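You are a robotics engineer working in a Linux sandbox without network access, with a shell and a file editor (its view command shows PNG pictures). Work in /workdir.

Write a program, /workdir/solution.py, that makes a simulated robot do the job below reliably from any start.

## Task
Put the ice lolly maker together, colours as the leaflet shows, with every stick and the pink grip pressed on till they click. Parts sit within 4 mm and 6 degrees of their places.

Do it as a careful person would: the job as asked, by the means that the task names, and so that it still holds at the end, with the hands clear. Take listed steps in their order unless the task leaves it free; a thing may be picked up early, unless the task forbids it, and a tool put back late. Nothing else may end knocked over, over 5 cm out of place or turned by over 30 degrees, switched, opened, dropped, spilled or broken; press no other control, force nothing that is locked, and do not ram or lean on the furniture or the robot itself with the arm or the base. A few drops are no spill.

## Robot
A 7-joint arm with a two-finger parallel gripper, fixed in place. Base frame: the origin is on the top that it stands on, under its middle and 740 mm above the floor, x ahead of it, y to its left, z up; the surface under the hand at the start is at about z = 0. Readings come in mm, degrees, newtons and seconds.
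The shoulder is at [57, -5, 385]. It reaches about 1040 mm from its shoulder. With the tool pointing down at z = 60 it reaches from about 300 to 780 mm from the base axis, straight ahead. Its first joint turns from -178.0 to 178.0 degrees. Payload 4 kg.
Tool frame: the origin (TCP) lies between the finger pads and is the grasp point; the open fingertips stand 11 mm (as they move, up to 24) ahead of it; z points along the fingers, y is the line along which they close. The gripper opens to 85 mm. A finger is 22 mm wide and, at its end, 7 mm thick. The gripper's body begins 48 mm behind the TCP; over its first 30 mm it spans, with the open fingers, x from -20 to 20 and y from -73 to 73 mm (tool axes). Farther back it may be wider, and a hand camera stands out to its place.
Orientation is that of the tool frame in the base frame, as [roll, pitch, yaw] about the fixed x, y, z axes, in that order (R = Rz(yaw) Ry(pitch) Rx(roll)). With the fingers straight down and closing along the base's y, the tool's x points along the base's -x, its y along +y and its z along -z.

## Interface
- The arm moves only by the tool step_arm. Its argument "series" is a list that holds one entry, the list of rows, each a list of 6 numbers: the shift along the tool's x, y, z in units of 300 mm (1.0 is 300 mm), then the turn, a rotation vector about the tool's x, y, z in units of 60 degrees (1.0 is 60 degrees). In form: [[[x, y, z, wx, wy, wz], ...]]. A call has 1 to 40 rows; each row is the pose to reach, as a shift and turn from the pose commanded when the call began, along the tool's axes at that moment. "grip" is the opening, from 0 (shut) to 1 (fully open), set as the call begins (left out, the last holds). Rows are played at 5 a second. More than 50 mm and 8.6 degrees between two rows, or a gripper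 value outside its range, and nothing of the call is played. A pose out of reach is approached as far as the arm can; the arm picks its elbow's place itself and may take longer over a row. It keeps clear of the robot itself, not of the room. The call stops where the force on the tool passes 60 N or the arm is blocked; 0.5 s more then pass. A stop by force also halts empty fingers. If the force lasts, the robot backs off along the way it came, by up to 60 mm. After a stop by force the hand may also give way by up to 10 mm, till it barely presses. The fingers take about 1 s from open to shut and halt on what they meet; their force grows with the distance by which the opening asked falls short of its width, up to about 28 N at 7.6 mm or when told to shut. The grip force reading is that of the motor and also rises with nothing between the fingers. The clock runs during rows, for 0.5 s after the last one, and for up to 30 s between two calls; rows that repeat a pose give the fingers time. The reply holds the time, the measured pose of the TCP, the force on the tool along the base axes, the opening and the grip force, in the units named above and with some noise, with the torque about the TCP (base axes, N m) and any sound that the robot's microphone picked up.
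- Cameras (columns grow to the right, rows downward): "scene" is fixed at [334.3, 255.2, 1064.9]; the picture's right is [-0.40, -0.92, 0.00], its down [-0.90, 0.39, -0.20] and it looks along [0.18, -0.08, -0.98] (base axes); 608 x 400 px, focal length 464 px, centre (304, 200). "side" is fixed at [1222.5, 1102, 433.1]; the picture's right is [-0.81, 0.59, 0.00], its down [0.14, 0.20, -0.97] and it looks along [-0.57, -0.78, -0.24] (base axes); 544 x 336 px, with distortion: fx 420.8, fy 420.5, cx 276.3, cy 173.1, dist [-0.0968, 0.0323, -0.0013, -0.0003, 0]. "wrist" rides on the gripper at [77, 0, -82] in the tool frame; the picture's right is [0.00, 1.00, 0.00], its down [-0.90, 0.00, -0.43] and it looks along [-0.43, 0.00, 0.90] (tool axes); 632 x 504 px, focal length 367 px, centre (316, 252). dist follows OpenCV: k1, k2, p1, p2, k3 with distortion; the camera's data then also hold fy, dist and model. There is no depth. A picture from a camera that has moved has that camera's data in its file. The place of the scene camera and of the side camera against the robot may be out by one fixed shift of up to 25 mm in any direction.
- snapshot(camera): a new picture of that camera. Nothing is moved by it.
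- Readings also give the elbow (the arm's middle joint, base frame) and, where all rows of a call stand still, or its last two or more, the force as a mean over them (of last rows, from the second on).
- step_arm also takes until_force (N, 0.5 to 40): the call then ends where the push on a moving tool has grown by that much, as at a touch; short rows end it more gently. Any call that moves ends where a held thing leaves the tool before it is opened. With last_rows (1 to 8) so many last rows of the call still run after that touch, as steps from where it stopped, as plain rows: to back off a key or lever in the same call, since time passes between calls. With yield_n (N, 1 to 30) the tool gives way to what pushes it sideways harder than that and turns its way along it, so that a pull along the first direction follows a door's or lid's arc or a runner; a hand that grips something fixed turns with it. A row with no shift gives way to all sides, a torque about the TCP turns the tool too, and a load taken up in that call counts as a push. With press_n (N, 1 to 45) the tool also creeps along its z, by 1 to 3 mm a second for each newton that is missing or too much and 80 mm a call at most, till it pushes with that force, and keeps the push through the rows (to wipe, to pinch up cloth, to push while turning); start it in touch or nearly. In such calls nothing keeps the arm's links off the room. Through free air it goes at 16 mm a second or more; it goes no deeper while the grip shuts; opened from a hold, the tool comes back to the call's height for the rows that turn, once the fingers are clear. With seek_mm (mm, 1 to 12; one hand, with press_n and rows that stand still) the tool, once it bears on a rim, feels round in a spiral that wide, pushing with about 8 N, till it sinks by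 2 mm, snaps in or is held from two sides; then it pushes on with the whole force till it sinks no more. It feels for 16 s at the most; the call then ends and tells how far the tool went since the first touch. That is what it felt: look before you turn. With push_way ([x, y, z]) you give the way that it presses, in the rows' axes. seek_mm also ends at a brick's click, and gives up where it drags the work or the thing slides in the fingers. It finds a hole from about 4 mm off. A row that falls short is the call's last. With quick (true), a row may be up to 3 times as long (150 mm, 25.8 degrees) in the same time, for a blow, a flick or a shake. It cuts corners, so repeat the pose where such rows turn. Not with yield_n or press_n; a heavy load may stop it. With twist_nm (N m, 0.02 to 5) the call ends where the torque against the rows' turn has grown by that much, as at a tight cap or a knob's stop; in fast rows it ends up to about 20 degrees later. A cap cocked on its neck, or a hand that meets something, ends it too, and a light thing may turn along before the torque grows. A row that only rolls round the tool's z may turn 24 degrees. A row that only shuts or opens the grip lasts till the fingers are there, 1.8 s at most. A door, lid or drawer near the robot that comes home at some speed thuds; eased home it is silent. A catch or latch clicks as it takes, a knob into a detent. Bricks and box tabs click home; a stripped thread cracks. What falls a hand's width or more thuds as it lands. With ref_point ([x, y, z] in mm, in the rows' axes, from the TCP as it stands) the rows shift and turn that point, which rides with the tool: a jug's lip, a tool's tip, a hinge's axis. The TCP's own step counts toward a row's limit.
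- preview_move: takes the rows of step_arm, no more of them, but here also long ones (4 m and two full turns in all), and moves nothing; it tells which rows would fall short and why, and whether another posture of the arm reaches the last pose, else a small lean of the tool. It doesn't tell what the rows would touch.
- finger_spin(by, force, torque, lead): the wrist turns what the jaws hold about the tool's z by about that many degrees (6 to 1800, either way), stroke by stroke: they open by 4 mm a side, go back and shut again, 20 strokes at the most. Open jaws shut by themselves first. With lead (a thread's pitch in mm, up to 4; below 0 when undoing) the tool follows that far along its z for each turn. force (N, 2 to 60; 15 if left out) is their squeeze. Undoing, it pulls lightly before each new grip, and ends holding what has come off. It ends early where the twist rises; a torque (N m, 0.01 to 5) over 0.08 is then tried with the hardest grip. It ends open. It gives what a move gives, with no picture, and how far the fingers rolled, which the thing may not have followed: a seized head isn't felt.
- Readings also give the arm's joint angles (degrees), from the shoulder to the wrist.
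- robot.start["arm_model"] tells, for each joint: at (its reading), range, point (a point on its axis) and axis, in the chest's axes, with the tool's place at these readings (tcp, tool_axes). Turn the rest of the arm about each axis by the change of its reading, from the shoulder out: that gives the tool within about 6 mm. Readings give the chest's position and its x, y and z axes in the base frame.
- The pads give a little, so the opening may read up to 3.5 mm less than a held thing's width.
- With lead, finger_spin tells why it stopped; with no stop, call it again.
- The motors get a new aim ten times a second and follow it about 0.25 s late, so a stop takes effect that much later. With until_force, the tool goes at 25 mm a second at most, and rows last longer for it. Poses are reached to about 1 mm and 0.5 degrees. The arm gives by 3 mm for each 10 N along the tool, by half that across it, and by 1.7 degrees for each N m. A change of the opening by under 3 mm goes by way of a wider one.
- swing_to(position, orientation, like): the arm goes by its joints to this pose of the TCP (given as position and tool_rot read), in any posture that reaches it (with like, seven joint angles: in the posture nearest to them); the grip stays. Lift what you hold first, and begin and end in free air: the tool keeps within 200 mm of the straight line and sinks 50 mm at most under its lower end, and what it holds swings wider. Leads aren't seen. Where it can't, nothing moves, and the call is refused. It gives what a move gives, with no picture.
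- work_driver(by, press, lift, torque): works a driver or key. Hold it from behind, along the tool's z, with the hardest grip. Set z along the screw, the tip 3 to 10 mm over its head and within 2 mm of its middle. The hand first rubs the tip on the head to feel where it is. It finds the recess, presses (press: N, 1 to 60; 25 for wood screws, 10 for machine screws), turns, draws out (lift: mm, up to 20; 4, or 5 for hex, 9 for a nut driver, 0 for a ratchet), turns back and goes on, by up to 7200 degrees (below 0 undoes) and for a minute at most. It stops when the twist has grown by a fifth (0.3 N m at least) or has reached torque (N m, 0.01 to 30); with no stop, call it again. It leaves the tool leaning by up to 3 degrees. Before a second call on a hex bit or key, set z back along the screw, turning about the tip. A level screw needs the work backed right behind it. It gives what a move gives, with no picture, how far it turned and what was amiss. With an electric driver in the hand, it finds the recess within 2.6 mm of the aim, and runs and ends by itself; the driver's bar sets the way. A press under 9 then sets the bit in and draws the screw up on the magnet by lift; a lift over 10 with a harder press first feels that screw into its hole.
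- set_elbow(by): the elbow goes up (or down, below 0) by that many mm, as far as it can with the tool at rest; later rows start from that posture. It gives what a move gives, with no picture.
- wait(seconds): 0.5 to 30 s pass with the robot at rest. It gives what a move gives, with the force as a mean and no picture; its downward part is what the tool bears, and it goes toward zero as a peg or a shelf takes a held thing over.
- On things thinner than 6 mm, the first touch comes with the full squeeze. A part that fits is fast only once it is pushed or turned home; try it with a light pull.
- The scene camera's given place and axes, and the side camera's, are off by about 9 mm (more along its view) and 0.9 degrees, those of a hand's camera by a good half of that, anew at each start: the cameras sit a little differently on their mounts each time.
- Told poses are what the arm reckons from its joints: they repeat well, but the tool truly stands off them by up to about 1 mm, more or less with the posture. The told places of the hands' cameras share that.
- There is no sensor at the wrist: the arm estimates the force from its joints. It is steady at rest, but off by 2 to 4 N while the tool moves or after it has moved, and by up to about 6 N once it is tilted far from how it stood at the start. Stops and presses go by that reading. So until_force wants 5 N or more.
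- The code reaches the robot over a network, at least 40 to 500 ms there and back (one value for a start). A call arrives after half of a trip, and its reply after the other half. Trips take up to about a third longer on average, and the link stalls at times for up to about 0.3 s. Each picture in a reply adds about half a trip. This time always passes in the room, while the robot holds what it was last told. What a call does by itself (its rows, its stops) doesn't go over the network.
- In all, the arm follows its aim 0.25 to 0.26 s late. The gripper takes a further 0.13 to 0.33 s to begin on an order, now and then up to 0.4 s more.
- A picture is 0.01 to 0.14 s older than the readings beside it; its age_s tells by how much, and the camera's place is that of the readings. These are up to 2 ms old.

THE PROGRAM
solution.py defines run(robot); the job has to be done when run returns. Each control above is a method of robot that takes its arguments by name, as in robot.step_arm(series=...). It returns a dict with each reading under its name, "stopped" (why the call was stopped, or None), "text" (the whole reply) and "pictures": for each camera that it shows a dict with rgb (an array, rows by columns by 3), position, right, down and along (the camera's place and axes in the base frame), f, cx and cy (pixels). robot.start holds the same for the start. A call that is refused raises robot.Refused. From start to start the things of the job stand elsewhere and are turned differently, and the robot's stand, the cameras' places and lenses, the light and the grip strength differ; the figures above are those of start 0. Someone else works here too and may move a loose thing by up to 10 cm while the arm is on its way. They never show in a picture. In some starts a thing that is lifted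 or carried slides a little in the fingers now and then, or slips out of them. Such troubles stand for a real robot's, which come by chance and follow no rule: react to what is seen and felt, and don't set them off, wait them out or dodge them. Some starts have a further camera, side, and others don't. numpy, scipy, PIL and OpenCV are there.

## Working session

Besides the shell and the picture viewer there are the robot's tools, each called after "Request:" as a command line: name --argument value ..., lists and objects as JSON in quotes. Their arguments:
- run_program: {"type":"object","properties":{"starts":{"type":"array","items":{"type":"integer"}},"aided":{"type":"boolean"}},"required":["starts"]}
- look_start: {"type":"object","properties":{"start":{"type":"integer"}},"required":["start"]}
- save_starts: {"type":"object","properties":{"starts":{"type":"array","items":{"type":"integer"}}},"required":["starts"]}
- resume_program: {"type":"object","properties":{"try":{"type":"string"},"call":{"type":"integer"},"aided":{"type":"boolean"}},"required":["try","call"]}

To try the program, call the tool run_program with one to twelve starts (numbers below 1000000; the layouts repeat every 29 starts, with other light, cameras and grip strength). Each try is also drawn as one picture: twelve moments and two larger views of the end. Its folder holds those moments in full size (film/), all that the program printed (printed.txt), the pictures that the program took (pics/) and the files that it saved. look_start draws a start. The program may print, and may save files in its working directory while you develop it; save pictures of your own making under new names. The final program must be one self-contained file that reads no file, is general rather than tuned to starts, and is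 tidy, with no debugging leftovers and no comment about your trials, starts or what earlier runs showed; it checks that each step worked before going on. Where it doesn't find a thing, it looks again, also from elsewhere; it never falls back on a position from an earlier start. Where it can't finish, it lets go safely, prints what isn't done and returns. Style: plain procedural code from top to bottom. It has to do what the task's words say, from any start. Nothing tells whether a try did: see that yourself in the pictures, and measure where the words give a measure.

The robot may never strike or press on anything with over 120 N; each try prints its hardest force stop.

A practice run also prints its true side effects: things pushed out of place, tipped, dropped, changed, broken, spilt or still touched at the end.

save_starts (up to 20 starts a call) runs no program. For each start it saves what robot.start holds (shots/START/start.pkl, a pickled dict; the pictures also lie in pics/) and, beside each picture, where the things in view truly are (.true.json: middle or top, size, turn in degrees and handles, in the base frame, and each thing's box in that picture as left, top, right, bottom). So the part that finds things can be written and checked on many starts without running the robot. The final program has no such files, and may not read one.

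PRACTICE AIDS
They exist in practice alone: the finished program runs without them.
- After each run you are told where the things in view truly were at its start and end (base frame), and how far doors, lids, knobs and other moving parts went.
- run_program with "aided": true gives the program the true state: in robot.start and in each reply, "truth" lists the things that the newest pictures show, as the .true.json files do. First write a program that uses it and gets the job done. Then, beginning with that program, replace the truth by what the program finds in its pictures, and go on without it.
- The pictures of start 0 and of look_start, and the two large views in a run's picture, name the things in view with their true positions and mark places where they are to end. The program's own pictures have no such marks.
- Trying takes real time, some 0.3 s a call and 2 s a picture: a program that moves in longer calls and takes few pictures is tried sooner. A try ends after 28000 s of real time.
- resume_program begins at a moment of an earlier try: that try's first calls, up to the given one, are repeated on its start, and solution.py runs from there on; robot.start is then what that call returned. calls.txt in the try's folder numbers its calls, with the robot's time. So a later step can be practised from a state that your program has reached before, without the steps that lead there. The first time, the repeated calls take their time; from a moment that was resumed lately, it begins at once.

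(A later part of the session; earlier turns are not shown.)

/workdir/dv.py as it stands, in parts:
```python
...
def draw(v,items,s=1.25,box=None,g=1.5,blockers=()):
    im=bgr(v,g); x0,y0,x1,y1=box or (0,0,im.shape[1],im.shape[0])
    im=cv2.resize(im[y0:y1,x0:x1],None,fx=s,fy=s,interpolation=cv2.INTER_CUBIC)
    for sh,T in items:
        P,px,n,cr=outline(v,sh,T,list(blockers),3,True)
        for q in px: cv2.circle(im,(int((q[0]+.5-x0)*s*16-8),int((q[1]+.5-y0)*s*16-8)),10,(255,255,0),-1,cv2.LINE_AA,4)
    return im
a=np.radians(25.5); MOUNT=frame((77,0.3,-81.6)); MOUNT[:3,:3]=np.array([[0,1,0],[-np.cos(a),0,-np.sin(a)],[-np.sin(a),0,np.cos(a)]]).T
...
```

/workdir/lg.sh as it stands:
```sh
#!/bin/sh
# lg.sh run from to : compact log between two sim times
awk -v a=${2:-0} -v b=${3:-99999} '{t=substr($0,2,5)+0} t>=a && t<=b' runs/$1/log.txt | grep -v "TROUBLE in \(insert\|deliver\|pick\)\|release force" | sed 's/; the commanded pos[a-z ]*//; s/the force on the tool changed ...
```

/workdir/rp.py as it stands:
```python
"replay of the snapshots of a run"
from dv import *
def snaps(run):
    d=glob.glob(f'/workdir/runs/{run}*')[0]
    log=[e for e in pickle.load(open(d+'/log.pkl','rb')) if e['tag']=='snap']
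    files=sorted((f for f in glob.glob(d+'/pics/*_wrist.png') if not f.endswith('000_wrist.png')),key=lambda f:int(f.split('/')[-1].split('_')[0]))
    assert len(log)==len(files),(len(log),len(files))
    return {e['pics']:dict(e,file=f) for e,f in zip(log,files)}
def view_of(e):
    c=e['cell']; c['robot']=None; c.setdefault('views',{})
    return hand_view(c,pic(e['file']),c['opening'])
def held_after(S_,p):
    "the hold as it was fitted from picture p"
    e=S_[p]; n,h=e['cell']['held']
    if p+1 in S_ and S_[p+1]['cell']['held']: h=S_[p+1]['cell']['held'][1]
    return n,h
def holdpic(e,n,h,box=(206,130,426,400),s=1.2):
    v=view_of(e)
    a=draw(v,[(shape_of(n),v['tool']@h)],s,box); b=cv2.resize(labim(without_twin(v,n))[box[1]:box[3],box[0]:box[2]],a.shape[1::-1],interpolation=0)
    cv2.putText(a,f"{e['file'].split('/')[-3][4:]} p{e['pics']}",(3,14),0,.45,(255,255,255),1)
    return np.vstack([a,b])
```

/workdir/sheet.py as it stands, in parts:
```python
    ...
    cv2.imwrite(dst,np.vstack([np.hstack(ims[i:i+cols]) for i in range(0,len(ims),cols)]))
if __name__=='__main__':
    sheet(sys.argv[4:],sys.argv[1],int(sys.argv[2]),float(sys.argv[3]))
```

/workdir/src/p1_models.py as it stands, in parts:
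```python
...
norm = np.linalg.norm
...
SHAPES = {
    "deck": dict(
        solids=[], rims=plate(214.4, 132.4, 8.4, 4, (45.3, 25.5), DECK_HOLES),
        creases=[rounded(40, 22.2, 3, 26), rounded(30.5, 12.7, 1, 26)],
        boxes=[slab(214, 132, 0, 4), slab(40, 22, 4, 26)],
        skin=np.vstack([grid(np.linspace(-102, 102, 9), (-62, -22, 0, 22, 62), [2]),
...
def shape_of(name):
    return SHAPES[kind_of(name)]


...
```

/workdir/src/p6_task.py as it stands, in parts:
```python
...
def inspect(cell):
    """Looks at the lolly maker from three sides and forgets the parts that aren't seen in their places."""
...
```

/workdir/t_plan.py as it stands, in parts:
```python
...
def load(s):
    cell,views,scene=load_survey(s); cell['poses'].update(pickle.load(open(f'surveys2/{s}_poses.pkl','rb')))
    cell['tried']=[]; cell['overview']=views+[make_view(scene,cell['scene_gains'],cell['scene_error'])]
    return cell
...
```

Request:
run_program --starts '[31,37,52,38,39,41,43,44,46,48,49,53]' --aided true

```text
start 31: the program ran to its end; ended at 837 s after 410 calls; force stops 0; side effects: none; picture: runs/013_start31/film.png
truly, at the start (base frame, mm): pale blue deck plate middle [779.0, 348.0, 33.0], turned -45.0 degrees; red lolly mould middle [590.0, 279.0, 60.0], turned -45.0 degrees; orange lolly mould middle [636.0, 325.0, 60.0], turned -45.0 degrees; yellow lolly mould middle [704.0, 166.0, 60.0], turned -45.0 degrees; green lolly mould middle [611.0, 35.0, 60.0], turned -146.0 degrees; blue lolly mould middle [644.0, 124.0, 60.0], turned 85.0 degrees; purple lolly mould middle [647.0, 223.0, 60.0], turned -45.0 degrees; red lolly stick middle [578.0, 87.0, 36.0], turned 21.0 degrees; orange lolly stick middle [460.0, -64.0, 74.0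], turned -135.0 degrees; yellow lolly stick middle [361.0, 35.0, 74.0], turned -135.0 degrees; green lolly stick middle [313.0, -154.0, 36.0], turned 139.0 degrees; blue lolly stick middle [222.0, -107.0, 36.0], turned -15.0 degrees; purple lolly stick middle [362.0, -180.0, 36.0], turned -179.0 degrees; pink carrying grip middle [267.0, 10.0, 48.0], turned -142.0 degrees; lolly leaflet middle [735.0, -100.0, 133.0], turned -133.0 degrees; walnut drying board middle [527.0, 117.0, 40.0], turned -135.0 degrees
truly, at the end (base frame, mm): pale blue deck plate middle [449.0, 160.0, 114.0], turned -149.0 degrees; red lolly mould middle [528.0, 158.0, 77.0], turned 31.0 degrees; orange lolly mould middle [472.0, 122.0, 77.0], turned 31.0 degrees; yellow lolly mould middle [416.0, 89.0, 77.0], turned -149.0 degrees; green lolly mould middle [484.0, 231.0, 77.0], turned -149.0 degrees; blue lolly mould middle [428.0, 197.0, 77.0], turned -149.0 degrees; purple lolly mould middle [372.0, 163.0, 77.0], turned 31.0 degrees; red lolly stick middle [528.0, 158.0, 111.0], turned 31.0 degrees; orange lolly stick middle [551.0, -101.0, 14.0], turned 95.0 degrees; yellow lolly stick middle [334.0, 18.0, 74.0], turned -136.0 degrees; green lolly stick middle [284.0, -170.0, 36.0], turned 139.0 degrees; blue lolly stick middle [193.0, -122.0, 36.0], turned -16.0 degrees; purple lolly stick middle [331.0, -197.0, 36.0], turned -180.0 degrees; pink carrying grip middle [239.0, -6.0, 48.0], turned -142.0 degrees; walnut drying board middle [499.0, 97.0, 40.0], turned -136.0 degrees; white lolly stand middle [450.0, 160.0, 91.0], turned -149.0 degrees
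orange stick: the orange stick isn't where it was
orange stick: the orange stick doesn't click
orange stick: the fingers didn't close on the orange stick as they should
orange stick: the orange stick isn't where it was
orange stick: the orange stick isn't where it was
orange stick: the fingers didn't close on the orange stick as they should
orange stick: the fingers didn't close on the orange stick as they should
orange stick: the fingers didn't close on the orange stick as they should
orange stick: the orange stick isn't where it was
orange stick: the orange stick doesn't go in
orange stick: the orange stick doesn't go in
orange stick: the orange stick isn't where it was
orange stick: the orange stick doesn't go in
Stopped: the orange stick won't go in its place.
Not in place: orange stick, yellow stick, green stick, blue stick, purple stick, pink grip
t 836.9 real 1329 cpu 108

start 37: the program ran to its end; ended at 949 s after 436 calls; force stops 0; side effects: none; picture: runs/013_start37/film.png
truly, at the start (base frame, mm): pale blue deck plate middle [218.0, 214.0, 33.0], turned 45.0 degrees; red lolly mould middle [286.0, 25.0, 60.0], turned 45.0 degrees; orange lolly mould middle [240.0, 71.0, 60.0], turned 45.0 degrees; yellow lolly mould middle [400.0, 138.0, 60.0], turned 45.0 degrees; green lolly mould middle [297.0, 127.0, 60.0], turned 45.0 degrees; blue lolly mould middle [354.0, 184.0, 60.0], turned 45.0 degrees; purple lolly mould middle [343.0, 81.0, 60.0], turned 45.0 degrees; red lolly stick middle [640.0, -216.0, 74.0], turned -45.0 degrees; orange lolly stick middle [518.0, 58.0, 36.0], turned 48.0 degrees; yellow lolly stick middle [664.0, -322.0, 36.0], turned -9.0 degrees; green lolly stick middle [563.0, -69.0, 34.0], turned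 -51.0 degrees; blue lolly stick middle [607.0, 34.0, 28.0], turned 118.0 degrees; purple lolly stick middle [421.0, 76.0, 36.0], turned 61.0 degrees; pink carrying grip middle [785.0, -235.0, 48.0], turned 9.0 degrees; white lolly stand middle [410.0, -78.0, 82.0], turned -45.0 degrees; lolly leaflet middle [639.0, 182.0, 133.0], turned -53.0 degrees
truly, at the end (base frame, mm): pale blue deck plate middle [452.0, 5.0, 105.0], turned -39.0 degrees; red lolly mould middle [426.0, 79.0, 68.0], turned -39.0 degrees; orange lolly mould middle [478.0, 38.0, 68.0], turned 141.0 degrees; yellow lolly mould middle [530.0, -4.0, 68.0], turned 141.0 degrees; green lolly mould middle [373.0, 12.0, 68.0], turned -38.0 degrees; blue lolly mould middle [424.0, -29.0, 68.0], turned 141.0 degrees; purple lolly mould middle [476.0, -69.0, 68.0], turned -39.0 degrees; red lolly stick middle [427.0, 79.0, 102.0], turned -41.0 degrees; orange lolly stick middle [636.0, -233.0, 36.0], turned 140.0 degrees; yellow lolly stick middle [739.0, -199.0, 36.0], turned -1.0 degrees; green lolly stick middle [603.0, 37.0, 34.0], turned -43.0 degrees; blue lolly stick middle [621.0, 137.0, 30.0], turned 143.0 degrees; purple lolly stick middle [441.0, 159.0, 36.0], turned 70.0 degrees; pink carrying grip middle [846.0, -94.0, 48.0], turned 18.0 degrees; white lolly stand middle [451.0, 5.0, 82.0], turned -37.0 degrees; walnut drying board middle [485.0, 50.0, 40.0], turned -37.0 degrees
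blue mould: the arm stopped on its way: the held thing left the tool; the commanded pose is now the measured one
blue mould: the blue mould has slipped out of the fingers
purple mould: the arm stopped on its way: the held thing left the tool; the commanded pose is now the measured one
purple mould: the purple mould has slipped out of the fingers
orange stick: the orange stick isn't where it was
orange stick: the orange stick doesn't go in
orange stick: the orange stick doesn't go in
orange stick: the orange stick isn't where it was
orange stick: the fingers met something on their way to the orange stick
orange stick: the orange stick isn't where it was
orange stick: the orange stick isn't where it was
orange stick: the fingers didn't close on the orange stick as they should
orange stick: the fingers met something on their way to the orange stick
orange stick: the orange stick isn't where it was
orange stick: the orange stick isn't where it was
orange stick: the fingers didn't close on the orange stick as they should
orange stick: the fingers didn't close on the orange stick as they should
Stopped: the orange stick won't go in its place.
Not in place: orange stick, yellow stick, green stick, blue stick, purple stick, pink grip
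t 948.9 real 1451 cpu 134

start 52: the program ran to its end; ended at 1168 s after 501 calls; force stops 0; side effects: none; picture: runs/013_start52/film.png
truly, at the start (base frame, mm): pale blue deck plate middle [147.0, 284.0, 33.0], turned 45.0 degrees; red lolly mould middle [216.0, 95.0, 60.0], turned 45.0 degrees; orange lolly mould middle [170.0, 141.0, 60.0], turned 45.0 degrees; yellow lolly mould middle [388.0, 91.0, 60.0], turned -53.0 degrees; green lolly mould middle [226.0, 198.0, 60.0], turned 45.0 degrees; blue lolly mould middle [450.0, 40.0, 60.0], turned -113.0 degrees; purple lolly mould middle [384.0, 170.0, 60.0], turned 125.0 degrees; red lolly stick middle [569.0, -145.0, 74.0], turned -45.0 degrees; orange lolly stick middle [559.0, -35.0, 74.0], turned -45.0 degrees; yellow lolly stick middle [575.0, -248.0, 36.0], turned 126.0 degrees; green lolly stick middle [512.0, 19.0, 36.0], turned 155.0 degrees; blue lolly stick middle [520.0, -194.0, 74.0], turned -45.0 degrees; purple lolly stick middle [509.0, -85.0, 74.0], turned -45.0 degrees; pink carrying grip middle [675.0, -213.0, 48.0], turned 120.0 degrees; white lolly stand middle [339.0, -7.0, 82.0], turned -45.0 degrees; walnut drying board middle [378.0, 32.0, 40.0], turned -45.0 degrees
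truly, at the end (base frame, mm): pale blue deck plate middle [339.0, -9.0, 105.0], turned -45.0 degrees; red lolly mould middle [324.0, 68.0, 68.0], turned -45.0 degrees; orange lolly mould middle [369.0, 21.0, 68.0], turned -45.0 degrees; yellow lolly mould middle [417.0, -25.0, 68.0], turned 135.0 degrees; green lolly mould middle [263.0, 7.0, 68.0], turned -45.0 degrees; blue lolly mould middle [309.0, -39.0, 68.0], turned -45.0 degrees; purple lolly mould middle [355.0, -87.0, 68.0], turned 135.0 degrees; red lolly stick middle [324.0, 68.0, 102.0], turned 135.0 degrees; orange lolly stick middle [370.0, 21.0, 102.0], turned -45.0 degrees; yellow lolly stick middle [418.0, -26.0, 102.0], turned -44.0 degrees; green lolly stick middle [263.0, 8.0, 102.0], turned 135.0 degrees; blue lolly stick middle [309.0, -39.0, 102.0], turned -46.0 degrees; purple lolly stick middle [355.0, -87.0, 101.0], turned -44.0 degrees; pink carrying grip middle [339.0, -8.0, 146.0], turned -45.0 degrees
yellow mould: the hand stopped as it came down
yellow mould: the yellow mould has slipped out of the fingers
The red mould isn't seen in its place.
The orange mould isn't seen in its place.
The purple mould isn't seen in its place.
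Stopped: the red mould is nowhere to be seen.
Not in place: red mould, orange mould, purple mould
t 1167.8 real 1847 cpu 147

start 38: the program ran to its end; ended at 705 s after 320 calls; force stops 0; side effects: none; picture: runs/013_start38/film.png
truly, at the start (base frame, mm): pale blue deck plate middle [779.0, 348.0, 33.0], turned -45.0 degrees; red lolly mould middle [590.0, 279.0, 60.0], turned -45.0 degrees; orange lolly mould middle [636.0, 325.0, 60.0], turned -45.0 degrees; yellow lolly mould middle [686.0, 124.0, 60.0], turned 148.0 degrees; green lolly mould middle [693.0, 269.0, 60.0], turned -45.0 degrees; blue lolly mould middle [750.0, 212.0, 60.0], turned -45.0 degrees; purple lolly mould middle [511.0, 1.0, 60.0], turned 23.0 degrees; red lolly stick middle [230.0, -56.0, 36.0], turned -100.0 degrees; orange lolly stick middle [558.0, 64.0, 36.0], turned -61.0 degrees; yellow lolly stick middle [640.0, 95.0, 36.0], turned -171.0 degrees; green lolly stick middle [330.0, -155.0, 36.0], turned -14.0 degrees; blue lolly stick middle [258.0, -132.0, 36.0], turned 52.0 degrees; purple lolly stick middle [410.0, -14.0, 74.0], turned -135.0 degrees; pink carrying grip middle [303.0, -219.0, 48.0], turned 124.0 degrees; lolly leaflet middle [714.0, -114.0, 133.0], turned -130.0 degrees; walnut drying board middle [527.0, 117.0, 40.0], turned -135.0 degrees
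truly, at the end (base frame, mm): pale blue deck plate middle [488.0, 156.0, 105.0], turned 45.0 degrees; red lolly mould middle [565.0, 173.0, 68.0], turned 43.0 degrees; orange lolly mould middle [517.0, 126.0, 68.0], turned 45.0 degrees; yellow lolly mould middle [471.0, 80.0, 68.0], turned 45.0 degrees; green lolly mould middle [504.0, 234.0, 68.0], turned 45.0 degrees; blue lolly mould middle [457.0, 187.0, 68.0], turned 45.0 degrees; purple lolly mould middle [411.0, 141.0, 68.0], turned 45.0 degrees; red lolly stick middle [565.0, 173.0, 101.0], turned -139.0 degrees; orange lolly stick middle [346.0, -401.0, 16.0], turned -54.0 degrees; yellow lolly stick middle [643.0, 96.0, 36.0], turned -171.0 degrees; green lolly stick middle [330.0, -155.0, 36.0], turned -14.0 degrees; blue lolly stick middle [258.0, -132.0, 36.0], turned 52.0 degrees; purple lolly stick middle [410.0, -14.0, 74.0], turned -135.0 degrees; pink carrying grip middle [303.0, -219.0, 48.0], turned 124.0 degrees; napkin middle [-152.0, -386.0, 18.0], its own corners [[-216.0, -390.0, 4.0], [-214.0, -304.0, 11.0], [-145.0, -322.0, 28.0], [-87.0, -475.0, 4.0]], 33% lying open
yellow mould: the hand stopped as it came down
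yellow mould: the yellow mould has slipped out of the fingers
green mould: the green mould has slipped out of the fingers
orange stick: the orange stick has slipped out of the fingers
orange stick: the orange stick has slipped out of the fingers
orange stick: no clear way for the arm
orange stick: no clear way for the arm
orange stick: no clear way for the arm
orange stick: no clear way for the arm
orange stick: no clear way for the arm
orange stick: no clear way for the arm
orange stick: no clear way for the arm
orange stick: no clear way for the arm
orange stick: no clear way for the arm
orange stick: no clear way for the arm
orange stick: no clear way for the arm
Stopped: the orange stick won't go in its place.
Not in place: orange stick, yellow stick, green stick, blue stick, purple stick, pink grip
t 704.9 real 1086 cpu 96

start 39: the program ran to its end; ended at 761 s after 349 calls; force stops 0; side effects: none; picture: runs/013_start39/film.png
truly, at the start (base frame, mm): pale blue deck plate middle [103.0, 305.0, 33.0], turned 90.0 degrees; red lolly mould middle [458.0, 350.0, 60.0], turned -121.0 degrees; orange lolly mould middle [389.0, 347.0, 60.0], turned -25.0 degrees; yellow lolly mould middle [285.0, 380.0, 60.0], turned 90.0 degrees; green lolly mould middle [220.0, 300.0, 60.0], turned 90.0 degrees; blue lolly mould middle [220.0, 380.0, 60.0], turned 90.0 degrees; purple lolly mould middle [535.0, 383.0, 60.0], turned 5.0 degrees; red lolly stick middle [809.0, 230.0, 36.0], turned -5.0 degrees; orange lolly stick middle [620.0, 370.0, 74.0], turned 0.0 degrees; yellow lolly stick middle [620.0, 230.0, 74.0], turned 0.0 degrees; green lolly stick middle [773.0, 402.0, 36.0], turned 10.0 degrees; blue lolly stick middle [705.0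, 230.0, 74.0], turned 0.0 degrees; purple lolly stick middle [695.0, 162.0, 36.0], turned -84.0 degrees; pink carrying grip middle [813.0, 318.0, 48.0], turned -74.0 degrees; white lolly stand middle [445.0, 235.0, 82.0], turned 0.0 degrees; walnut drying board middle [445.0, 290.0, 40.0], turned 0.0 degrees
truly, at the end (base frame, mm): pale blue deck plate middle [445.0, 236.0, 105.0], turned 0.0 degrees; red lolly mould middle [378.0, 279.0, 68.0], turned 0.0 degrees; orange lolly mould middle [445.0, 280.0, 68.0], turned 0.0 degrees; yellow lolly mould middle [511.0, 279.0, 68.0], turned 0.0 degrees; green lolly mould middle [379.0, 192.0, 68.0], turned -180.0 degrees; blue lolly mould middle [445.0, 193.0, 68.0], turned 0.0 degrees; purple lolly mould middle [511.0, 194.0, 68.0], turned 0.0 degrees; red lolly stick middle [379.0, 278.0, 102.0], turned -180.0 degrees; orange lolly stick middle [445.0, 280.0, 102.0], turned 1.0 degrees; yellow lolly stick middle [512.0, 279.0, 102.0], turned -179.0 degrees; green lolly stick middle [383.0, 193.0, 105.0], turned -178.0 degrees; blue lolly stick middle [705.0, 230.0, 74.0], turned 0.0 degrees; purple lolly stick middle [695.0, 162.0, 36.0], turned -84.0 degrees; pink carrying grip middle [813.0, 318.0, 48.0], turned -74.0 degrees; white lolly stand middle [445.0, 235.0, 82.0], turned 0.0 degrees
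green stick: the green stick doesn't click
Stopped: the green stick is nowhere to be seen.
Not in place: green stick, blue stick, purple stick, pink grip
t 761.3 real 1229 cpu 69

start 41: the program ran to its end; ended at 906 s after 423 calls; force stops 0; side effects: none; picture: runs/013_start41/film.png
truly, at the start (base frame, mm): pale blue deck plate middle [779.0, 348.0, 33.0], turned -45.0 degrees; red lolly mould middle [590.0, 279.0, 60.0], turned -45.0 degrees; orange lolly mould middle [636.0, 325.0, 60.0], turned -45.0 degrees; yellow lolly mould middle [628.0, 119.0, 60.0], turned -101.0 degrees; green lolly mould middle [693.0, 269.0, 60.0], turned -45.0 degrees; blue lolly mould middle [750.0, 212.0, 60.0], turned -45.0 degrees; purple lolly mould middle [647.0, 223.0, 60.0], turned -45.0 degrees; red lolly stick middle [186.0, -116.0, 38.0], turned -45.0 degrees; orange lolly stick middle [574.0, 56.0, 36.0], turned -117.0 degrees; yellow lolly stick middle [539.0, -12.0, 36.0], turned 157.0 degrees; green lolly stick middle [365.0, -201.0, 36.0], turned 93.0 degrees; blue lolly stick middle [222.0, 212.0, 28.0], turned 134.0 degrees; purple lolly stick middle [410.0, -14.0, 74.0], turned -135.0 degrees; pink carrying grip middle [290.0, -112.0, 48.0], turned -21.0 degrees; lolly leaflet middle [783.0, -51.0, 133.0], turned -130.0 degrees; walnut drying board middle [527.0, 117.0, 40.0], turned -135.0 degrees
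truly, at the end (base frame, mm): pale blue deck plate middle [489.0, 156.0, 105.0], turned 46.0 degrees; red lolly mould middle [567.0, 173.0, 68.0], turned 46.0 degrees; orange lolly mould middle [520.0, 125.0, 68.0], turned -135.0 degrees; yellow lolly mould middle [474.0, 79.0, 68.0], turned 46.0 degrees; green lolly mould middle [505.0, 233.0, 68.0], turned 46.0 degrees; blue lolly mould middle [459.0, 186.0, 68.0], turned 46.0 degrees; purple lolly mould middle [412.0, 139.0, 68.0], turned 46.0 degrees; red lolly stick middle [566.0, 172.0, 102.0], turned -135.0 degrees; orange lolly stick middle [520.0, 125.0, 102.0], turned -135.0 degrees; yellow lolly stick middle [474.0, 79.0, 102.0], turned -135.0 degrees; green lolly stick middle [506.0, 234.0, 102.0], turned -135.0 degrees; blue lolly stick middle [459.0, 186.0, 102.0], turned -135.0 degrees; purple lolly stick middle [413.0, 139.0, 102.0], turned 46.0 degrees; pink carrying grip middle [488.0, 156.0, 146.0], turned -135.0 degrees; white lolly stand middle [488.0, 156.0, 82.0], turned -135.0 degrees; walnut drying board middle [527.0, 117.0, 40.0], turned -135.0 degrees
orange mould: the orange mould has slipped out of the fingers
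The lolly maker is put together.
t 905.6 real 1459 cpu 82

start 43: the program ran to its end; ended at 1268 s after 569 calls; force stops 0; side effects: none; picture: runs/013_start43/film.png
truly, at the start (base frame, mm): pale blue deck plate middle [305.0, 797.0, 33.0], turned 0.0 degrees; red lolly mould middle [220.0, 615.0, 60.0], turned 0.0 degrees; orange lolly mould middle [220.0, 680.0, 60.0], turned 0.0 degrees; yellow lolly mould middle [380.0, 615.0, 60.0], turned 0.0 degrees; green lolly mould middle [300.0, 680.0, 60.0], turned 0.0 degrees; blue lolly mould middle [380.0, 680.0, 60.0], turned 0.0 degrees; purple lolly mould middle [349.0, 334.0, 60.0], turned -7.0 degrees; red lolly stick middle [300.0, 195.0, 74.0], turned -90.0 degrees; orange lolly stick middle [388.0, 557.0, 36.0], turned -108.0 degrees; yellow lolly stick middle [316.0, 41.0, 38.0], turned 11.0 degrees; green lolly stick middle [444.0, 326.0, 18.0], turned -86.0 degrees; blue lolly stick middle [350.0, 433.0, 36.0], turned -144.0 degrees; purple lolly stick middle [426.0, 114.0, 38.0], turned 71.0 degrees; pink carrying grip middle [228.0, 84.0, 48.0], turned 3.0 degrees
truly, at the end (base frame, mm): pale blue deck plate middle [236.0, 456.0, 105.0], turned 90.0 degrees; red lolly mould middle [279.0, 523.0, 68.0], turned 92.0 degrees; orange lolly mould middle [280.0, 458.0, 68.0], turned -89.0 degrees; yellow lolly mould middle [280.0, 392.0, 68.0], turned 91.0 degrees; green lolly mould middle [192.0, 523.0, 68.0], turned -89.0 degrees; blue lolly mould middle [194.0, 457.0, 68.0], turned -90.0 degrees; purple lolly mould middle [194.0, 391.0, 68.0], turned 91.0 degrees; red lolly stick middle [279.0, 524.0, 102.0], turned 92.0 degrees; orange lolly stick middle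 [280.0, 457.0, 102.0], turned 92.0 degrees; yellow lolly stick middle [280.0, 392.0, 102.0], turned 91.0 degrees; green lolly stick middle [192.0, 523.0, 102.0], turned -88.0 degrees; blue lolly stick middle [194.0, 457.0, 102.0], turned 90.0 degrees; pink carrying grip middle [236.0, 456.0, 146.0], turned 90.0 degrees; white lolly stand middle [236.0, 456.0, 82.0], turned -90.0 degrees
orange stick: no clear way for the arm
yellow stick: the yellow stick isn't where it was
The green mould isn't seen in its place.
The blue mould isn't seen in its place.
The purple mould isn't seen in its place.
Stopped: the green mould is nowhere to be seen.
Not in place: green mould, blue mould, purple mould
t 1267.7 real 1901 cpu 129

start 44: the program ran to its end; ended at 1399 s after 556 calls; force stops 2, the hardest at 66 N; side effects: il stand tipped; picture: runs/013_start44/film.png
truly, at the start (base frame, mm): pale blue deck plate middle [744.0, 313.0, 33.0], turned -45.0 degrees; red lolly mould middle [624.0, 101.0, 60.0], turned 132.0 degrees; orange lolly mould middle [601.0, 290.0, 60.0], turned -45.0 degrees; yellow lolly mould middle [668.0, 131.0, 60.0], turned -45.0 degrees; green lolly mould middle [658.0, 233.0, 60.0], turned -45.0 degrees; blue lolly mould middle [714.0, 177.0, 60.0], turned -45.0 degrees; purple lolly mould middle [612.0, 187.0, 60.0], turned -45.0 degrees; red lolly stick middle [298.0, -255.0, 36.0], turned 106.0 degrees; orange lolly stick middle [480.0, -46.0, 36.0], turned 141.0 degrees; yellow lolly stick middle [554.0, 37.0, 36.0], turned -142.0 degrees; green lolly stick middle [364.0, -159.0, 74.0], turned -135.0 degrees; blue lolly stick middle [220.0, -94.0, 36.0], turned 137.0 degrees; purple lolly stick middle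 [514.0, -216.0, 16.0], turned -23.0 degrees; pink carrying grip middle [213.0, -196.0, 48.0], turned 162.0 degrees; white lolly stand middle [453.0, 120.0, 82.0], turned -135.0 degrees; walnut drying board middle [491.0, 81.0, 40.0], turned -135.0 degrees
truly, at the end (base frame, mm): pale blue deck plate middle [483.0, -18.0, 73.0], turned -157.0 degrees; red lolly mould middle [522.0, 50.0, 44.0], turned 28.0 degrees; orange lolly mould middle [478.0, -59.0, 35.0], turned 4.0 degrees; yellow lolly mould middle [412.0, -44.0, 38.0], turned 177.0 degrees; green lolly mould middle [524.0, -81.0, 12.0], turned 7.0 degrees; blue lolly mould middle [584.0, -20.0, 22.0], turned -69.0 degrees; purple lolly mould middle [458.0, -163.0, 12.0], turned 44.0 degrees; red lolly stick middle [507.0, 125.0, 36.0], turned -13.0 degrees; orange lolly stick middle [477.0, -92.0, 27.0], turned -176.0 degrees; yellow lolly stick middle [410.0, -77.0, 35.0], turned 177.0 degrees; green lolly stick middle [529.0, -114.0, 14.0], turned 7.0 degrees; blue lolly stick middle [394.0, 402.0, 16.0], turned -150.0 degrees; purple lolly stick middle [514.0, -216.0, 16.0], turned -23.0 degrees; pink carrying grip middle [150.0, -248.0, 48.0], turned 168.0 degrees; walnut drying board middle [397.0, 58.0, 40.0], turned -129.0 degrees
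blue stick: the arm stopped on its way: the force on the tool passed its limit at 66 N (the readings are from after the stop); the commanded pose is now the measured one
blue stick: the fingers met something on their way to the blue stick
blue stick: the fingers met something on their way to the blue stick
blue stick: the arm stopped on its way: None
blue stick: the arm stopped on its way: None
blue stick: the blue stick doesn't go in
blue stick: the blue stick doesn't go in
blue stick: the blue stick isn't where it was
blue stick: the blue stick doesn't go in
blue stick: the blue stick doesn't go in
blue stick: the blue stick doesn't go in
blue stick: the blue stick doesn't go in
blue stick: the arm stopped on its way: the force on the tool passed its limit at 60 N (the readings are from after the stop); the commanded pose is now the measured one
Stopped: the blue stick won't go in its place.
Not in place: blue stick, purple stick, pink grip
t 1399.2 real 2451 cpu 135

start 46: the program ran to its end; ended at 1124 s after 560 calls; force stops 0; side effects: il stand tipped; picture: runs/013_start46/film.png
truly, at the start (base frame, mm): pale blue deck plate middle [305.0, 197.0, 33.0], turned 0.0 degrees; red lolly mould middle [220.0, 15.0, 60.0], turned 0.0 degrees; orange lolly mould middle [220.0, 80.0, 60.0], turned 0.0 degrees; yellow lolly mould middle [380.0, 15.0, 60.0], turned 0.0 degrees; green lolly mould middle [300.0, 80.0, 60.0], turned 0.0 degrees; blue lolly mould middle [167.0, 38.0, 60.0], turned -88.0 degrees; purple lolly mould middle [348.0, -123.0, 60.0], turned -63.0 degrees; red lolly stick middle [358.0, -221.0, 36.0], turned -132.0 degrees; orange lolly stick middle [370.0, -320.0, 74.0], turned -90.0 degrees; yellow lolly stick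 middle [407.0, -517.0, 36.0], turned -76.0 degrees; green lolly stick middle [370.0, -405.0, 74.0], turned -90.0 degrees; blue lolly stick middle [72.0, -447.0, 28.0], turned 164.0 degrees; purple lolly stick middle [203.0, -469.0, 36.0], turned 145.0 degrees; pink carrying grip middle [332.0, -482.0, 48.0], turned 78.0 degrees; lolly leaflet middle [580.0, -187.0, 133.0], turned -96.0 degrees; white lolly stand middle [235.0, -145.0, 82.0], turned -90.0 degrees
truly, at the end (base frame, mm): pale blue deck plate middle [370.0, -174.0, 84.0], turned -95.0 degrees; red lolly mould middle [346.0, -109.0, 45.0], turned -83.0 degrees; orange lolly mould middle [368.0, -171.0, 40.0], turned -78.0 degrees; yellow lolly mould middle [359.0, -238.0, 40.0], turned -78.0 degrees; green lolly mould middle [435.0, -57.0, 35.0], turned -51.0 degrees; blue lolly mould middle [420.0, -116.0, 50.0], turned 93.0 degrees; purple lolly mould middle [457.0, -227.0, 12.0], turned -1.0 degrees; red lolly stick middle [378.0, -104.0, 37.0], turned -83.0 degrees; orange lolly stick middle [401.0, -164.0, 35.0], turned 102.0 degrees; yellow lolly stick middle [392.0, -231.0, 36.0], turned 102.0 degrees; green lolly stick middle [459.0, -36.0, 23.0], turned 129.0 degrees; blue lolly stick middle [448.0, -112.0, 32.0], turned -86.0 degrees; purple lolly stick middle [457.0, -194.0, 14.0], turned 179.0 degrees; pink carrying grip middle [414.0, -176.0, 76.0], turned 90.0 degrees
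The red mould isn't seen in its place.
The orange mould isn't seen in its place.
The yellow mould isn't seen in its place.
Stopped: the red mould is nowhere to be seen.
Not in place: red mould, orange mould, yellow mould
t 1124.3 real 1735 cpu 128

start 48: the program ran to its end; ended at 1293 s after 634 calls; force stops 0; side effects: none; picture: runs/013_start48/film.png
truly, at the start (base frame, mm): pale blue deck plate middle [103.0, 305.0, 33.0], turned 90.0 degrees; red lolly mould middle [392.0, 337.0, 60.0], turned 10.0 degrees; orange lolly mould middle [220.0, 220.0, 60.0], turned 90.0 degrees; yellow lolly mould middle [465.0, 358.0, 60.0], turned -170.0 degrees; green lolly mould middle [340.0, 409.0, 60.0], turned -21.0 degrees; blue lolly mould middle [220.0, 380.0, 60.0], turned 90.0 degrees; purple lolly mould middle [285.0, 300.0, 60.0], turned 90.0 degrees; red lolly stick middle [809.0, 217.0, 36.0], turned 167.0 degrees; orange lolly stick middle [620.0, 370.0, 74.0], turned 0.0 degrees; yellow lolly stick middle [673.0, 173.0, 36.0], turned 101.0 degrees; green lolly stick middle [783.0, 424.0, 38.0], turned 178.0 degrees; blue lolly stick middle [705.0, 230.0, 74.0], turned 0.0 degrees; purple lolly stick middle [620.0, 300.0, 74.0], turned 0.0 degrees; pink carrying grip middle [805.0, 338.0, 48.0], turned -2.0 degrees; white lolly stand middle [445.0, 235.0, 82.0], turned 0.0 degrees; walnut drying board middle [445.0, 290.0, 40.0], turned 0.0 degrees
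truly, at the end (base frame, mm): pale blue deck plate middle [446.0, 231.0, 105.0], turned 180.0 degrees; red lolly mould middle [380.0, 275.0, 68.0], turned 180.0 degrees; orange lolly mould middle [447.0, 275.0, 68.0], turned 0.0 degrees; yellow lolly mould middle [512.0, 275.0, 68.0], turned 0.0 degrees; green lolly mould middle [380.0, 189.0, 68.0], turned 0.0 degrees; blue lolly mould middle [446.0, 189.0, 68.0], turned 180.0 degrees; purple lolly mould middle [512.0, 189.0, 68.0], turned 0.0 degrees; red lolly stick middle [380.0, 275.0, 102.0], turned 0.0 degrees; orange lolly stick middle [448.0, 275.0, 102.0], turned 180.0 degrees; yellow lolly stick middle [513.0, 275.0, 102.0], turned 0.0 degrees; green lolly stick middle [379.0, 189.0, 102.0], turned 0.0 degrees; blue lolly stick middle [446.0, 189.0, 102.0], turned -1.0 degrees; purple lolly stick middle [513.0, 189.0, 102.0], turned -1.0 degrees; pink carrying grip middle [446.0, 230.0, 146.0], turned 179.0 degrees
blue mould: the hand stopped as it came down
blue mould: the blue mould has slipped out of the fingers
green stick: the green stick has slipped out of the fingers
The green mould isn't seen in its place.
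green mould: there is no way to take the green mould
Stopped: the green mould is nowhere to be seen.
Not in place: green mould
t 1293.0 real 1999 cpu 120

start 49: the program ran to its end; ended at 1251 s after 541 calls; force stops 0; side effects: none; picture: runs/013_start49/film.png
truly, at the start (base frame, mm): pale blue deck plate middle [779.0, 348.0, 33.0], turned -45.0 degrees; red lolly mould middle [590.0, 279.0, 60.0], turned -45.0 degrees; orange lolly mould middle [599.0, 364.0, 60.0], turned -135.0 degrees; yellow lolly mould middle [704.0, 166.0, 60.0], turned -45.0 degrees; green lolly mould middle [641.0, 158.0, 60.0], turned 130.0 degrees; blue lolly mould middle [750.0, 212.0, 60.0], turned -45.0 degrees; purple lolly mould middle [498.0, 23.0, 60.0], turned -151.0 degrees; red lolly stick middle [195.0, -132.0, 38.0], turned -39.0 degrees; orange lolly stick middle [332.0, 71.0, 42.0], turned 48.0 degrees; yellow lolly stick middle [568.0, -27.0, 38.0], turned 46.0 degrees; green lolly stick middle [346.0, -184.0, 36.0], turned -146.0 degrees; blue lolly stick middle [266.0, -116.0, 48.0], turned 162.0 degrees; purple lolly stick middle [606.0, 98.0, 36.0], turned 161.0 degrees; pink carrying grip middle [250.0, 6.0, 48.0], turned 78.0 degrees; white lolly stand middle [488.0, 155.0, 82.0], turned -135.0 degrees; walnut drying board middle [527.0, 117.0, 40.0], turned -135.0 degrees
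truly, at the end (base frame, mm): pale blue deck plate middle [490.0, 155.0, 105.0], turned -135.0 degrees; red lolly mould middle [568.0, 172.0, 68.0], turned 45.0 degrees; orange lolly mould middle [521.0, 125.0, 68.0], turned 45.0 degrees; yellow lolly mould middle [474.0, 77.0, 68.0], turned -135.0 degrees; green lolly mould middle [507.0, 232.0, 68.0], turned -135.0 degrees; blue lolly mould middle [460.0, 185.0, 68.0], turned -135.0 degrees; purple lolly mould middle [414.0, 139.0, 68.0], turned -135.0 degrees; red lolly stick middle [568.0, 172.0, 102.0], turned 45.0 degrees; orange lolly stick middle [521.0, 126.0, 102.0], turned -135.0 degrees; yellow lolly stick middle [475.0, 78.0, 102.0], turned -135.0 degrees; green lolly stick middle [507.0, 232.0, 102.0], turned 45.0 degrees; blue lolly stick middle [460.0, 185.0, 102.0], turned -135.0 degrees; purple lolly stick middle [414.0, 138.0, 102.0], turned 46.0 degrees; pink carrying grip middle [489.0, 155.0, 146.0], turned 45.0 degrees
The green mould isn't seen in its place.
The purple mould isn't seen in its place.
Stopped: the green mould is nowhere to be seen.
Not in place: green mould, purple mould
t 1251.1 real 1870 cpu 132

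start 53: the program ran to its end; ended at 940 s after 394 calls; force stops 0; side effects: none; picture: runs/013_start53/film.png
truly, at the start (base frame, mm): pale blue deck plate middle [779.0, 348.0, 33.0], turned -45.0 degrees; red lolly mould middle [569.0, 34.0, 60.0], turned 49.0 degrees; orange lolly mould middle [614.0, 377.0, 60.0], turned 49.0 degrees; yellow lolly mould middle [486.0, -1.0, 60.0], turned -68.0 degrees; green lolly mould middle [693.0, 269.0, 60.0], turned -45.0 degrees; blue lolly mould middle [750.0, 212.0, 60.0], turned -45.0 degrees; purple lolly mould middle [647.0, 223.0, 60.0], turned -45.0 degrees; red lolly stick middle [245.0, 2.0, 36.0], turned -48.0 degrees; orange lolly stick middle [460.0, -64.0, 74.0], turned -135.0 degrees; yellow lolly stick middle [361.0, 35.0, 74.0], turned -135.0 degrees; green lolly stick middle [291.0, -121.0, 36.0], turned -91.0 degrees; blue lolly stick middle [222.0, -59.0, 36.0], turned -122.0 degrees; purple lolly stick middle [619.0, 109.0, 36.0], turned -23.0 degrees; pink carrying grip middle [338.0, -215.0, 48.0], turned -60.0 degrees
truly, at the end (base frame, mm): pale blue deck plate middle [487.0, 155.0, 105.0], turned -135.0 degrees; red lolly mould middle [564.0, 171.0, 68.0], turned -135.0 degrees; orange lolly mould middle [517.0, 126.0, 68.0], turned -135.0 degrees; yellow lolly mould middle [470.0, 78.0, 68.0], turned 43.0 degrees; green lolly mould middle [502.0, 232.0, 68.0], turned 45.0 degrees; blue lolly mould middle [455.0, 185.0, 68.0], turned 45.0 degrees; purple lolly mould middle [409.0, 139.0, 68.0], turned 45.0 degrees; red lolly stick middle [564.0, 171.0, 102.0], turned 46.0 degrees; orange lolly stick middle [517.0, 126.0, 102.0], turned 46.0 degrees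; yellow lolly stick middle [401.0, 73.0, 68.0], turned -47.0 degrees; green lolly stick middle [502.0, 232.0, 102.0], turned 45.0 degrees; blue lolly stick middle [456.0, 186.0, 102.0], turned 45.0 degrees; purple lolly stick middle [409.0, 139.0, 102.0], turned 45.0 degrees; pink carrying grip middle [488.0, 155.0, 146.0], turned -135.0 degrees; white lolly stand middle [488.0, 155.0, 82.0], turned -135.0 degrees; walnut drying board middle [528.0, 116.0, 40.0], turned -135.0 degrees
blue stick: the blue stick isn't where it was
The lolly maker is put together.
t 939.8 real 1508 cpu 79
```

```bash
cd /workdir
./lg.sh 013_start31 330 520 | head -60
```

```text
[ 330 c160 p35] follow red stick True [0.2,1.2] 4 [198,29] err [-0.6,0.9,0.7] dtilt 0.2
[ 343 c167 p36] hold red stick op 24.1 merit 0.88 [0.9,0.7,0.1,-0.3,-0.3,-0.1] [43,1] err [-0.9,1.4,1] dtilt 0.6
[ 343 c167 p36] insert 2.3
[ 355 c175 p37] hold red stick op 24.1 merit 0.87 [0.5,-0,-0.5,-0.2,0.1,0] [46,1] err [-1.1,0.7,-0.2] dtilt 0.1
[ 355 c175 p37] follow pale deck True [0,0] 4 [60,11] err [-0.8,1,0.4] dtilt 0.1
[ 364 c178 p37] ! step_arm None ['heard: snap'] [-3.8,1,19.3]
[ 368 c182 p38] rest red stick tilt 1 [2.2,1.2] 1 err [-1,1.8,0.8] dtilt 1.1
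[ 368 c182 p38] SEATED red stick
[ 368 c182 p38] PICK orange stick tilt 0 w12.0 lean 0 skew 0 world 0 gap 18 cost 0.0 slide 0 
[ 383 c185 p39] follow orange stick False [0,0] 3 [0,147] err [28.9,18.2,0.4] dtilt 0.2
[ 385 c186 p39] SEARCH orange stick
[ 391 c190 p41] examine orange stick True err [-0.5,0.8,0.5] dtilt 0.6
[ 391 c190 p41] found orange stick tilt 1 err [-0.5,0.8,0.5] dtilt 0.6
[ 391 c190 p41] PICK orange stick tilt 1 w12.0 lean 0 skew 0 world 1 gap 18 cost 0.0 slide 0 
[ 402 c193 p42] follow orange stick True [0.5,0.8] 3 [142,2] err [-0.6,0.5,0.9] dtilt 0.1
[ 414 c200 p43] hold orange stick op 11.9 merit 0.81 [0.5,0.7,1.1,0.1,0.2,0.9] [64,6] err [-1.4,0.4,0.1] dtilt 0.3
[ 414 c200 p43] insert 0.0
[ 418 c204 p44] hold orange stick op 11.9 merit 0.84 [0.2,-0.1,-0.2,-0.3,-0.1,-0.5] [41,6] err [-0.6,0.8,0] dtilt 0.1
[ 418 c204 p44] follow pale deck False [0,0] 4 [3,310] err [57.2,-36,-8.6] dtilt 0.1
[ 433 c212 p45] rest orange stick tilt 0 [8.7,0.1] 0 err [0.6,-0.1,24.1] dtilt 0.1
[ 433 c212 p45] PRESS orange stick [0.2,-8.7,0.1]
[ 446 c218 p45] TROUBLE in press_home the orange stick doesn't click
[ 448 c219 p45] SEARCH orange stick
[ 454 c223 p47] examine orange stick True err [-67.3,30.4,53.1] dtilt 171.8
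[ 454 c223 p47] found orange stick tilt 172 err [-67.3,30.4,53.1] dtilt 171.8
[ 454 c223 p47] PICK orange stick tilt 172 w12.4 lean 144 skew 0 world 31 gap 18 cost 5.5 slide 0 STAGE
[ 464 c226 p48] follow orange stick True [1.6,4.6] 3 [143,0] err [-67.7,30.9,51.6] dtilt 170.7
[ 476 c233 p48] SEARCH orange stick
[ 481 c237 p50] examine orange stick True err [-66.5,30.4,51.7] dtilt 167.9
[ 481 c237 p50] found orange stick tilt 168 err [-66.5,30.4,51.7] dtilt 167.9
[ 481 c237 p50] PICK orange stick tilt 168 w12.4 lean 144 skew 0 world 33 gap 18 cost 6.3 slide 0 STAGE
[ 495 c240 p51] follow orange stick False [0,0] 2 [47,78] err [-66.5,30.4,51.7] dtilt 167.9
[ 497 c241 p51] SEARCH orange stick
[ 503 c245 p53] examine orange stick True err [-66.1,28.9,50] dtilt 162.1
[ 503 c245 p53] found orange stick tilt 162 err [-66.1,28.9,50] dtilt 162.1
[ 503 c245 p53] PICK orange stick tilt 162 w12.4 lean 104 skew 12 world 59 gap 18 cost 8.8 slide 0 STAGE
[ 516 c248 p54] follow orange stick False [0,0] 2 [14,150] err [-66.1,28.9,50] dtilt 162.1
[ 518 c249 p54] SEARCH orange stick
```

```bash
cd /workdir; cat sheet.py | head -30; cat > shots.py <<'E'
"shots.py RUN p1 p2 ... : contact sheet of the wrist snapshots with the model drawn on"
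from rp import *
def shots(run,ps,cols=3,s=0.75,model=True,f='v/a.png'):
    S_=snaps(run); ims=[]
    for p in ps:
        if p not in S_: continue
        e=S_[p]; v=view_of(e); c=e['cell']
        items=[(shape_of(n),T) for n,T in c['poses'].items()]+[(SHAPES['racks'],c['board'])]
        if c['held']: items.append((shape_of(c['held'][0]),v['tool']@c['held'][1]))
        im=draw(v,items if model else [],s); cv2.putText(im,f'p{p} c{e["calls"]}',(3,14),0,.5,(255,255,255),1); ims.append(im)
    while len(ims)%cols: ims.append(0*ims[0])
    cv2.imwrite(f,np.vstack([np.hstack(ims[k:k+cols]) for k in range(0,len(ims),cols)]))
if __name__=='__main__':
    ps=[int(a) for a in sys.argv[2:]]; shots(sys.argv[1],ps,cols=min(3,len(ps)) if len(ps)!=4 else 2)
E
export OMP_NUM_THREADS=1 OPENBLAS_NUM_THREADS=1; python shots.py 013_start31 38 39 40 41 43 44
cat > trk.py <<'E'
"trk.py RUN name.. : true centres over the snapshots (only changes)"
from rp import *
log=pickle.load(open(glob.glob(f'runs/{sys.argv[1]}*')[0]+'/log.pkl','rb'))
last={}
for e in log:
    for n,t in e['truth'].items():
        if any(k in n for k in sys.argv[2:]) and 'centre' in t:
            c=np.array(t['centre'])
            if n not in last or norm(c-last[n])>2.5: print(e['pics'],e['calls'],n,c.round(),round(t.get('tilt',0)),t.get('turn',t.get('yaw'))); last[n]=c
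E
python trk.py 013_start31 board stand deck | head -30
```

```text
import sys,cv2,numpy as np
def sheet(files,dst,cols=2,s=1.25,gain=None):
    ims=[]
    for f in files:
        im=cv2.imread(f) if isinstance(f,str) else f
        g=gain or min(2.0,235/np.percentile(im,99.5))
        im=np.clip(im*float(g),0,255).astype(np.uint8)
        im=cv2.resize(im,None,fx=s,fy=s,interpolation=cv2.INTER_CUBIC if s>1 else cv2.INTER_AREA)
        if isinstance(f,str): cv2.putText(im,f.split('/')[-1][:-4],(6,18),0,.55,(0,255,255),1)
        ims.append(im)
    H=max(i.shape[0] for i in ims); W=max(i.shape[1] for i in ims)
    ims=[np.pad(i,((0,H-i.shape[0]),(0,W-i.shape[1]),(0,0))) for i in ims]
    while len(ims)%cols: ims.append(np.zeros_like(ims[0]))
    cv2.imwrite(dst,np.vstack([np.hstack(ims[i:i+cols]) for i in range(0,len(ims),cols)]))
if __name__=='__main__':
    sheet(sys.argv[4:],sys.argv[1],int(sys.argv[2]),float(sys.argv[3]))
1 2 pale blue deck plate [779. 348.  33.] 0 -45.0
1 2 white lolly stand [488. 155.  82.] 0 -135.0
1 2 walnut drying board [527. 117.  40.] 0 -135.0
8 23 pale blue deck plate [779. 348. 103.] 0 -45.0
9 27 pale blue deck plate [488. 157. 168.] 0 -135.0
10 34 pale blue deck plate [488. 157. 105.] 0 -135.0
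39 185 pale blue deck plate [511.  64.  95.] 84 -151.0
39 185 white lolly stand [499.  84.  93.] 84 -150.0
39 185 walnut drying board [499.  97.  40.] 0 -136.0
44 204 pale blue deck plate [430. 194. 114.] 0 -152.0
44 204 white lolly stand [431. 194.  91.] 0 -152.0
66 299 pale blue deck plate [439. 158. 114.] 0 -154.0
66 299 white lolly stand [439. 158.  91.] 0 -154.0
70 314 pale blue deck plate [450. 160. 114.] 0 -149.0
70 314 white lolly stand [450. 160.  91.] 0 -150.0
```

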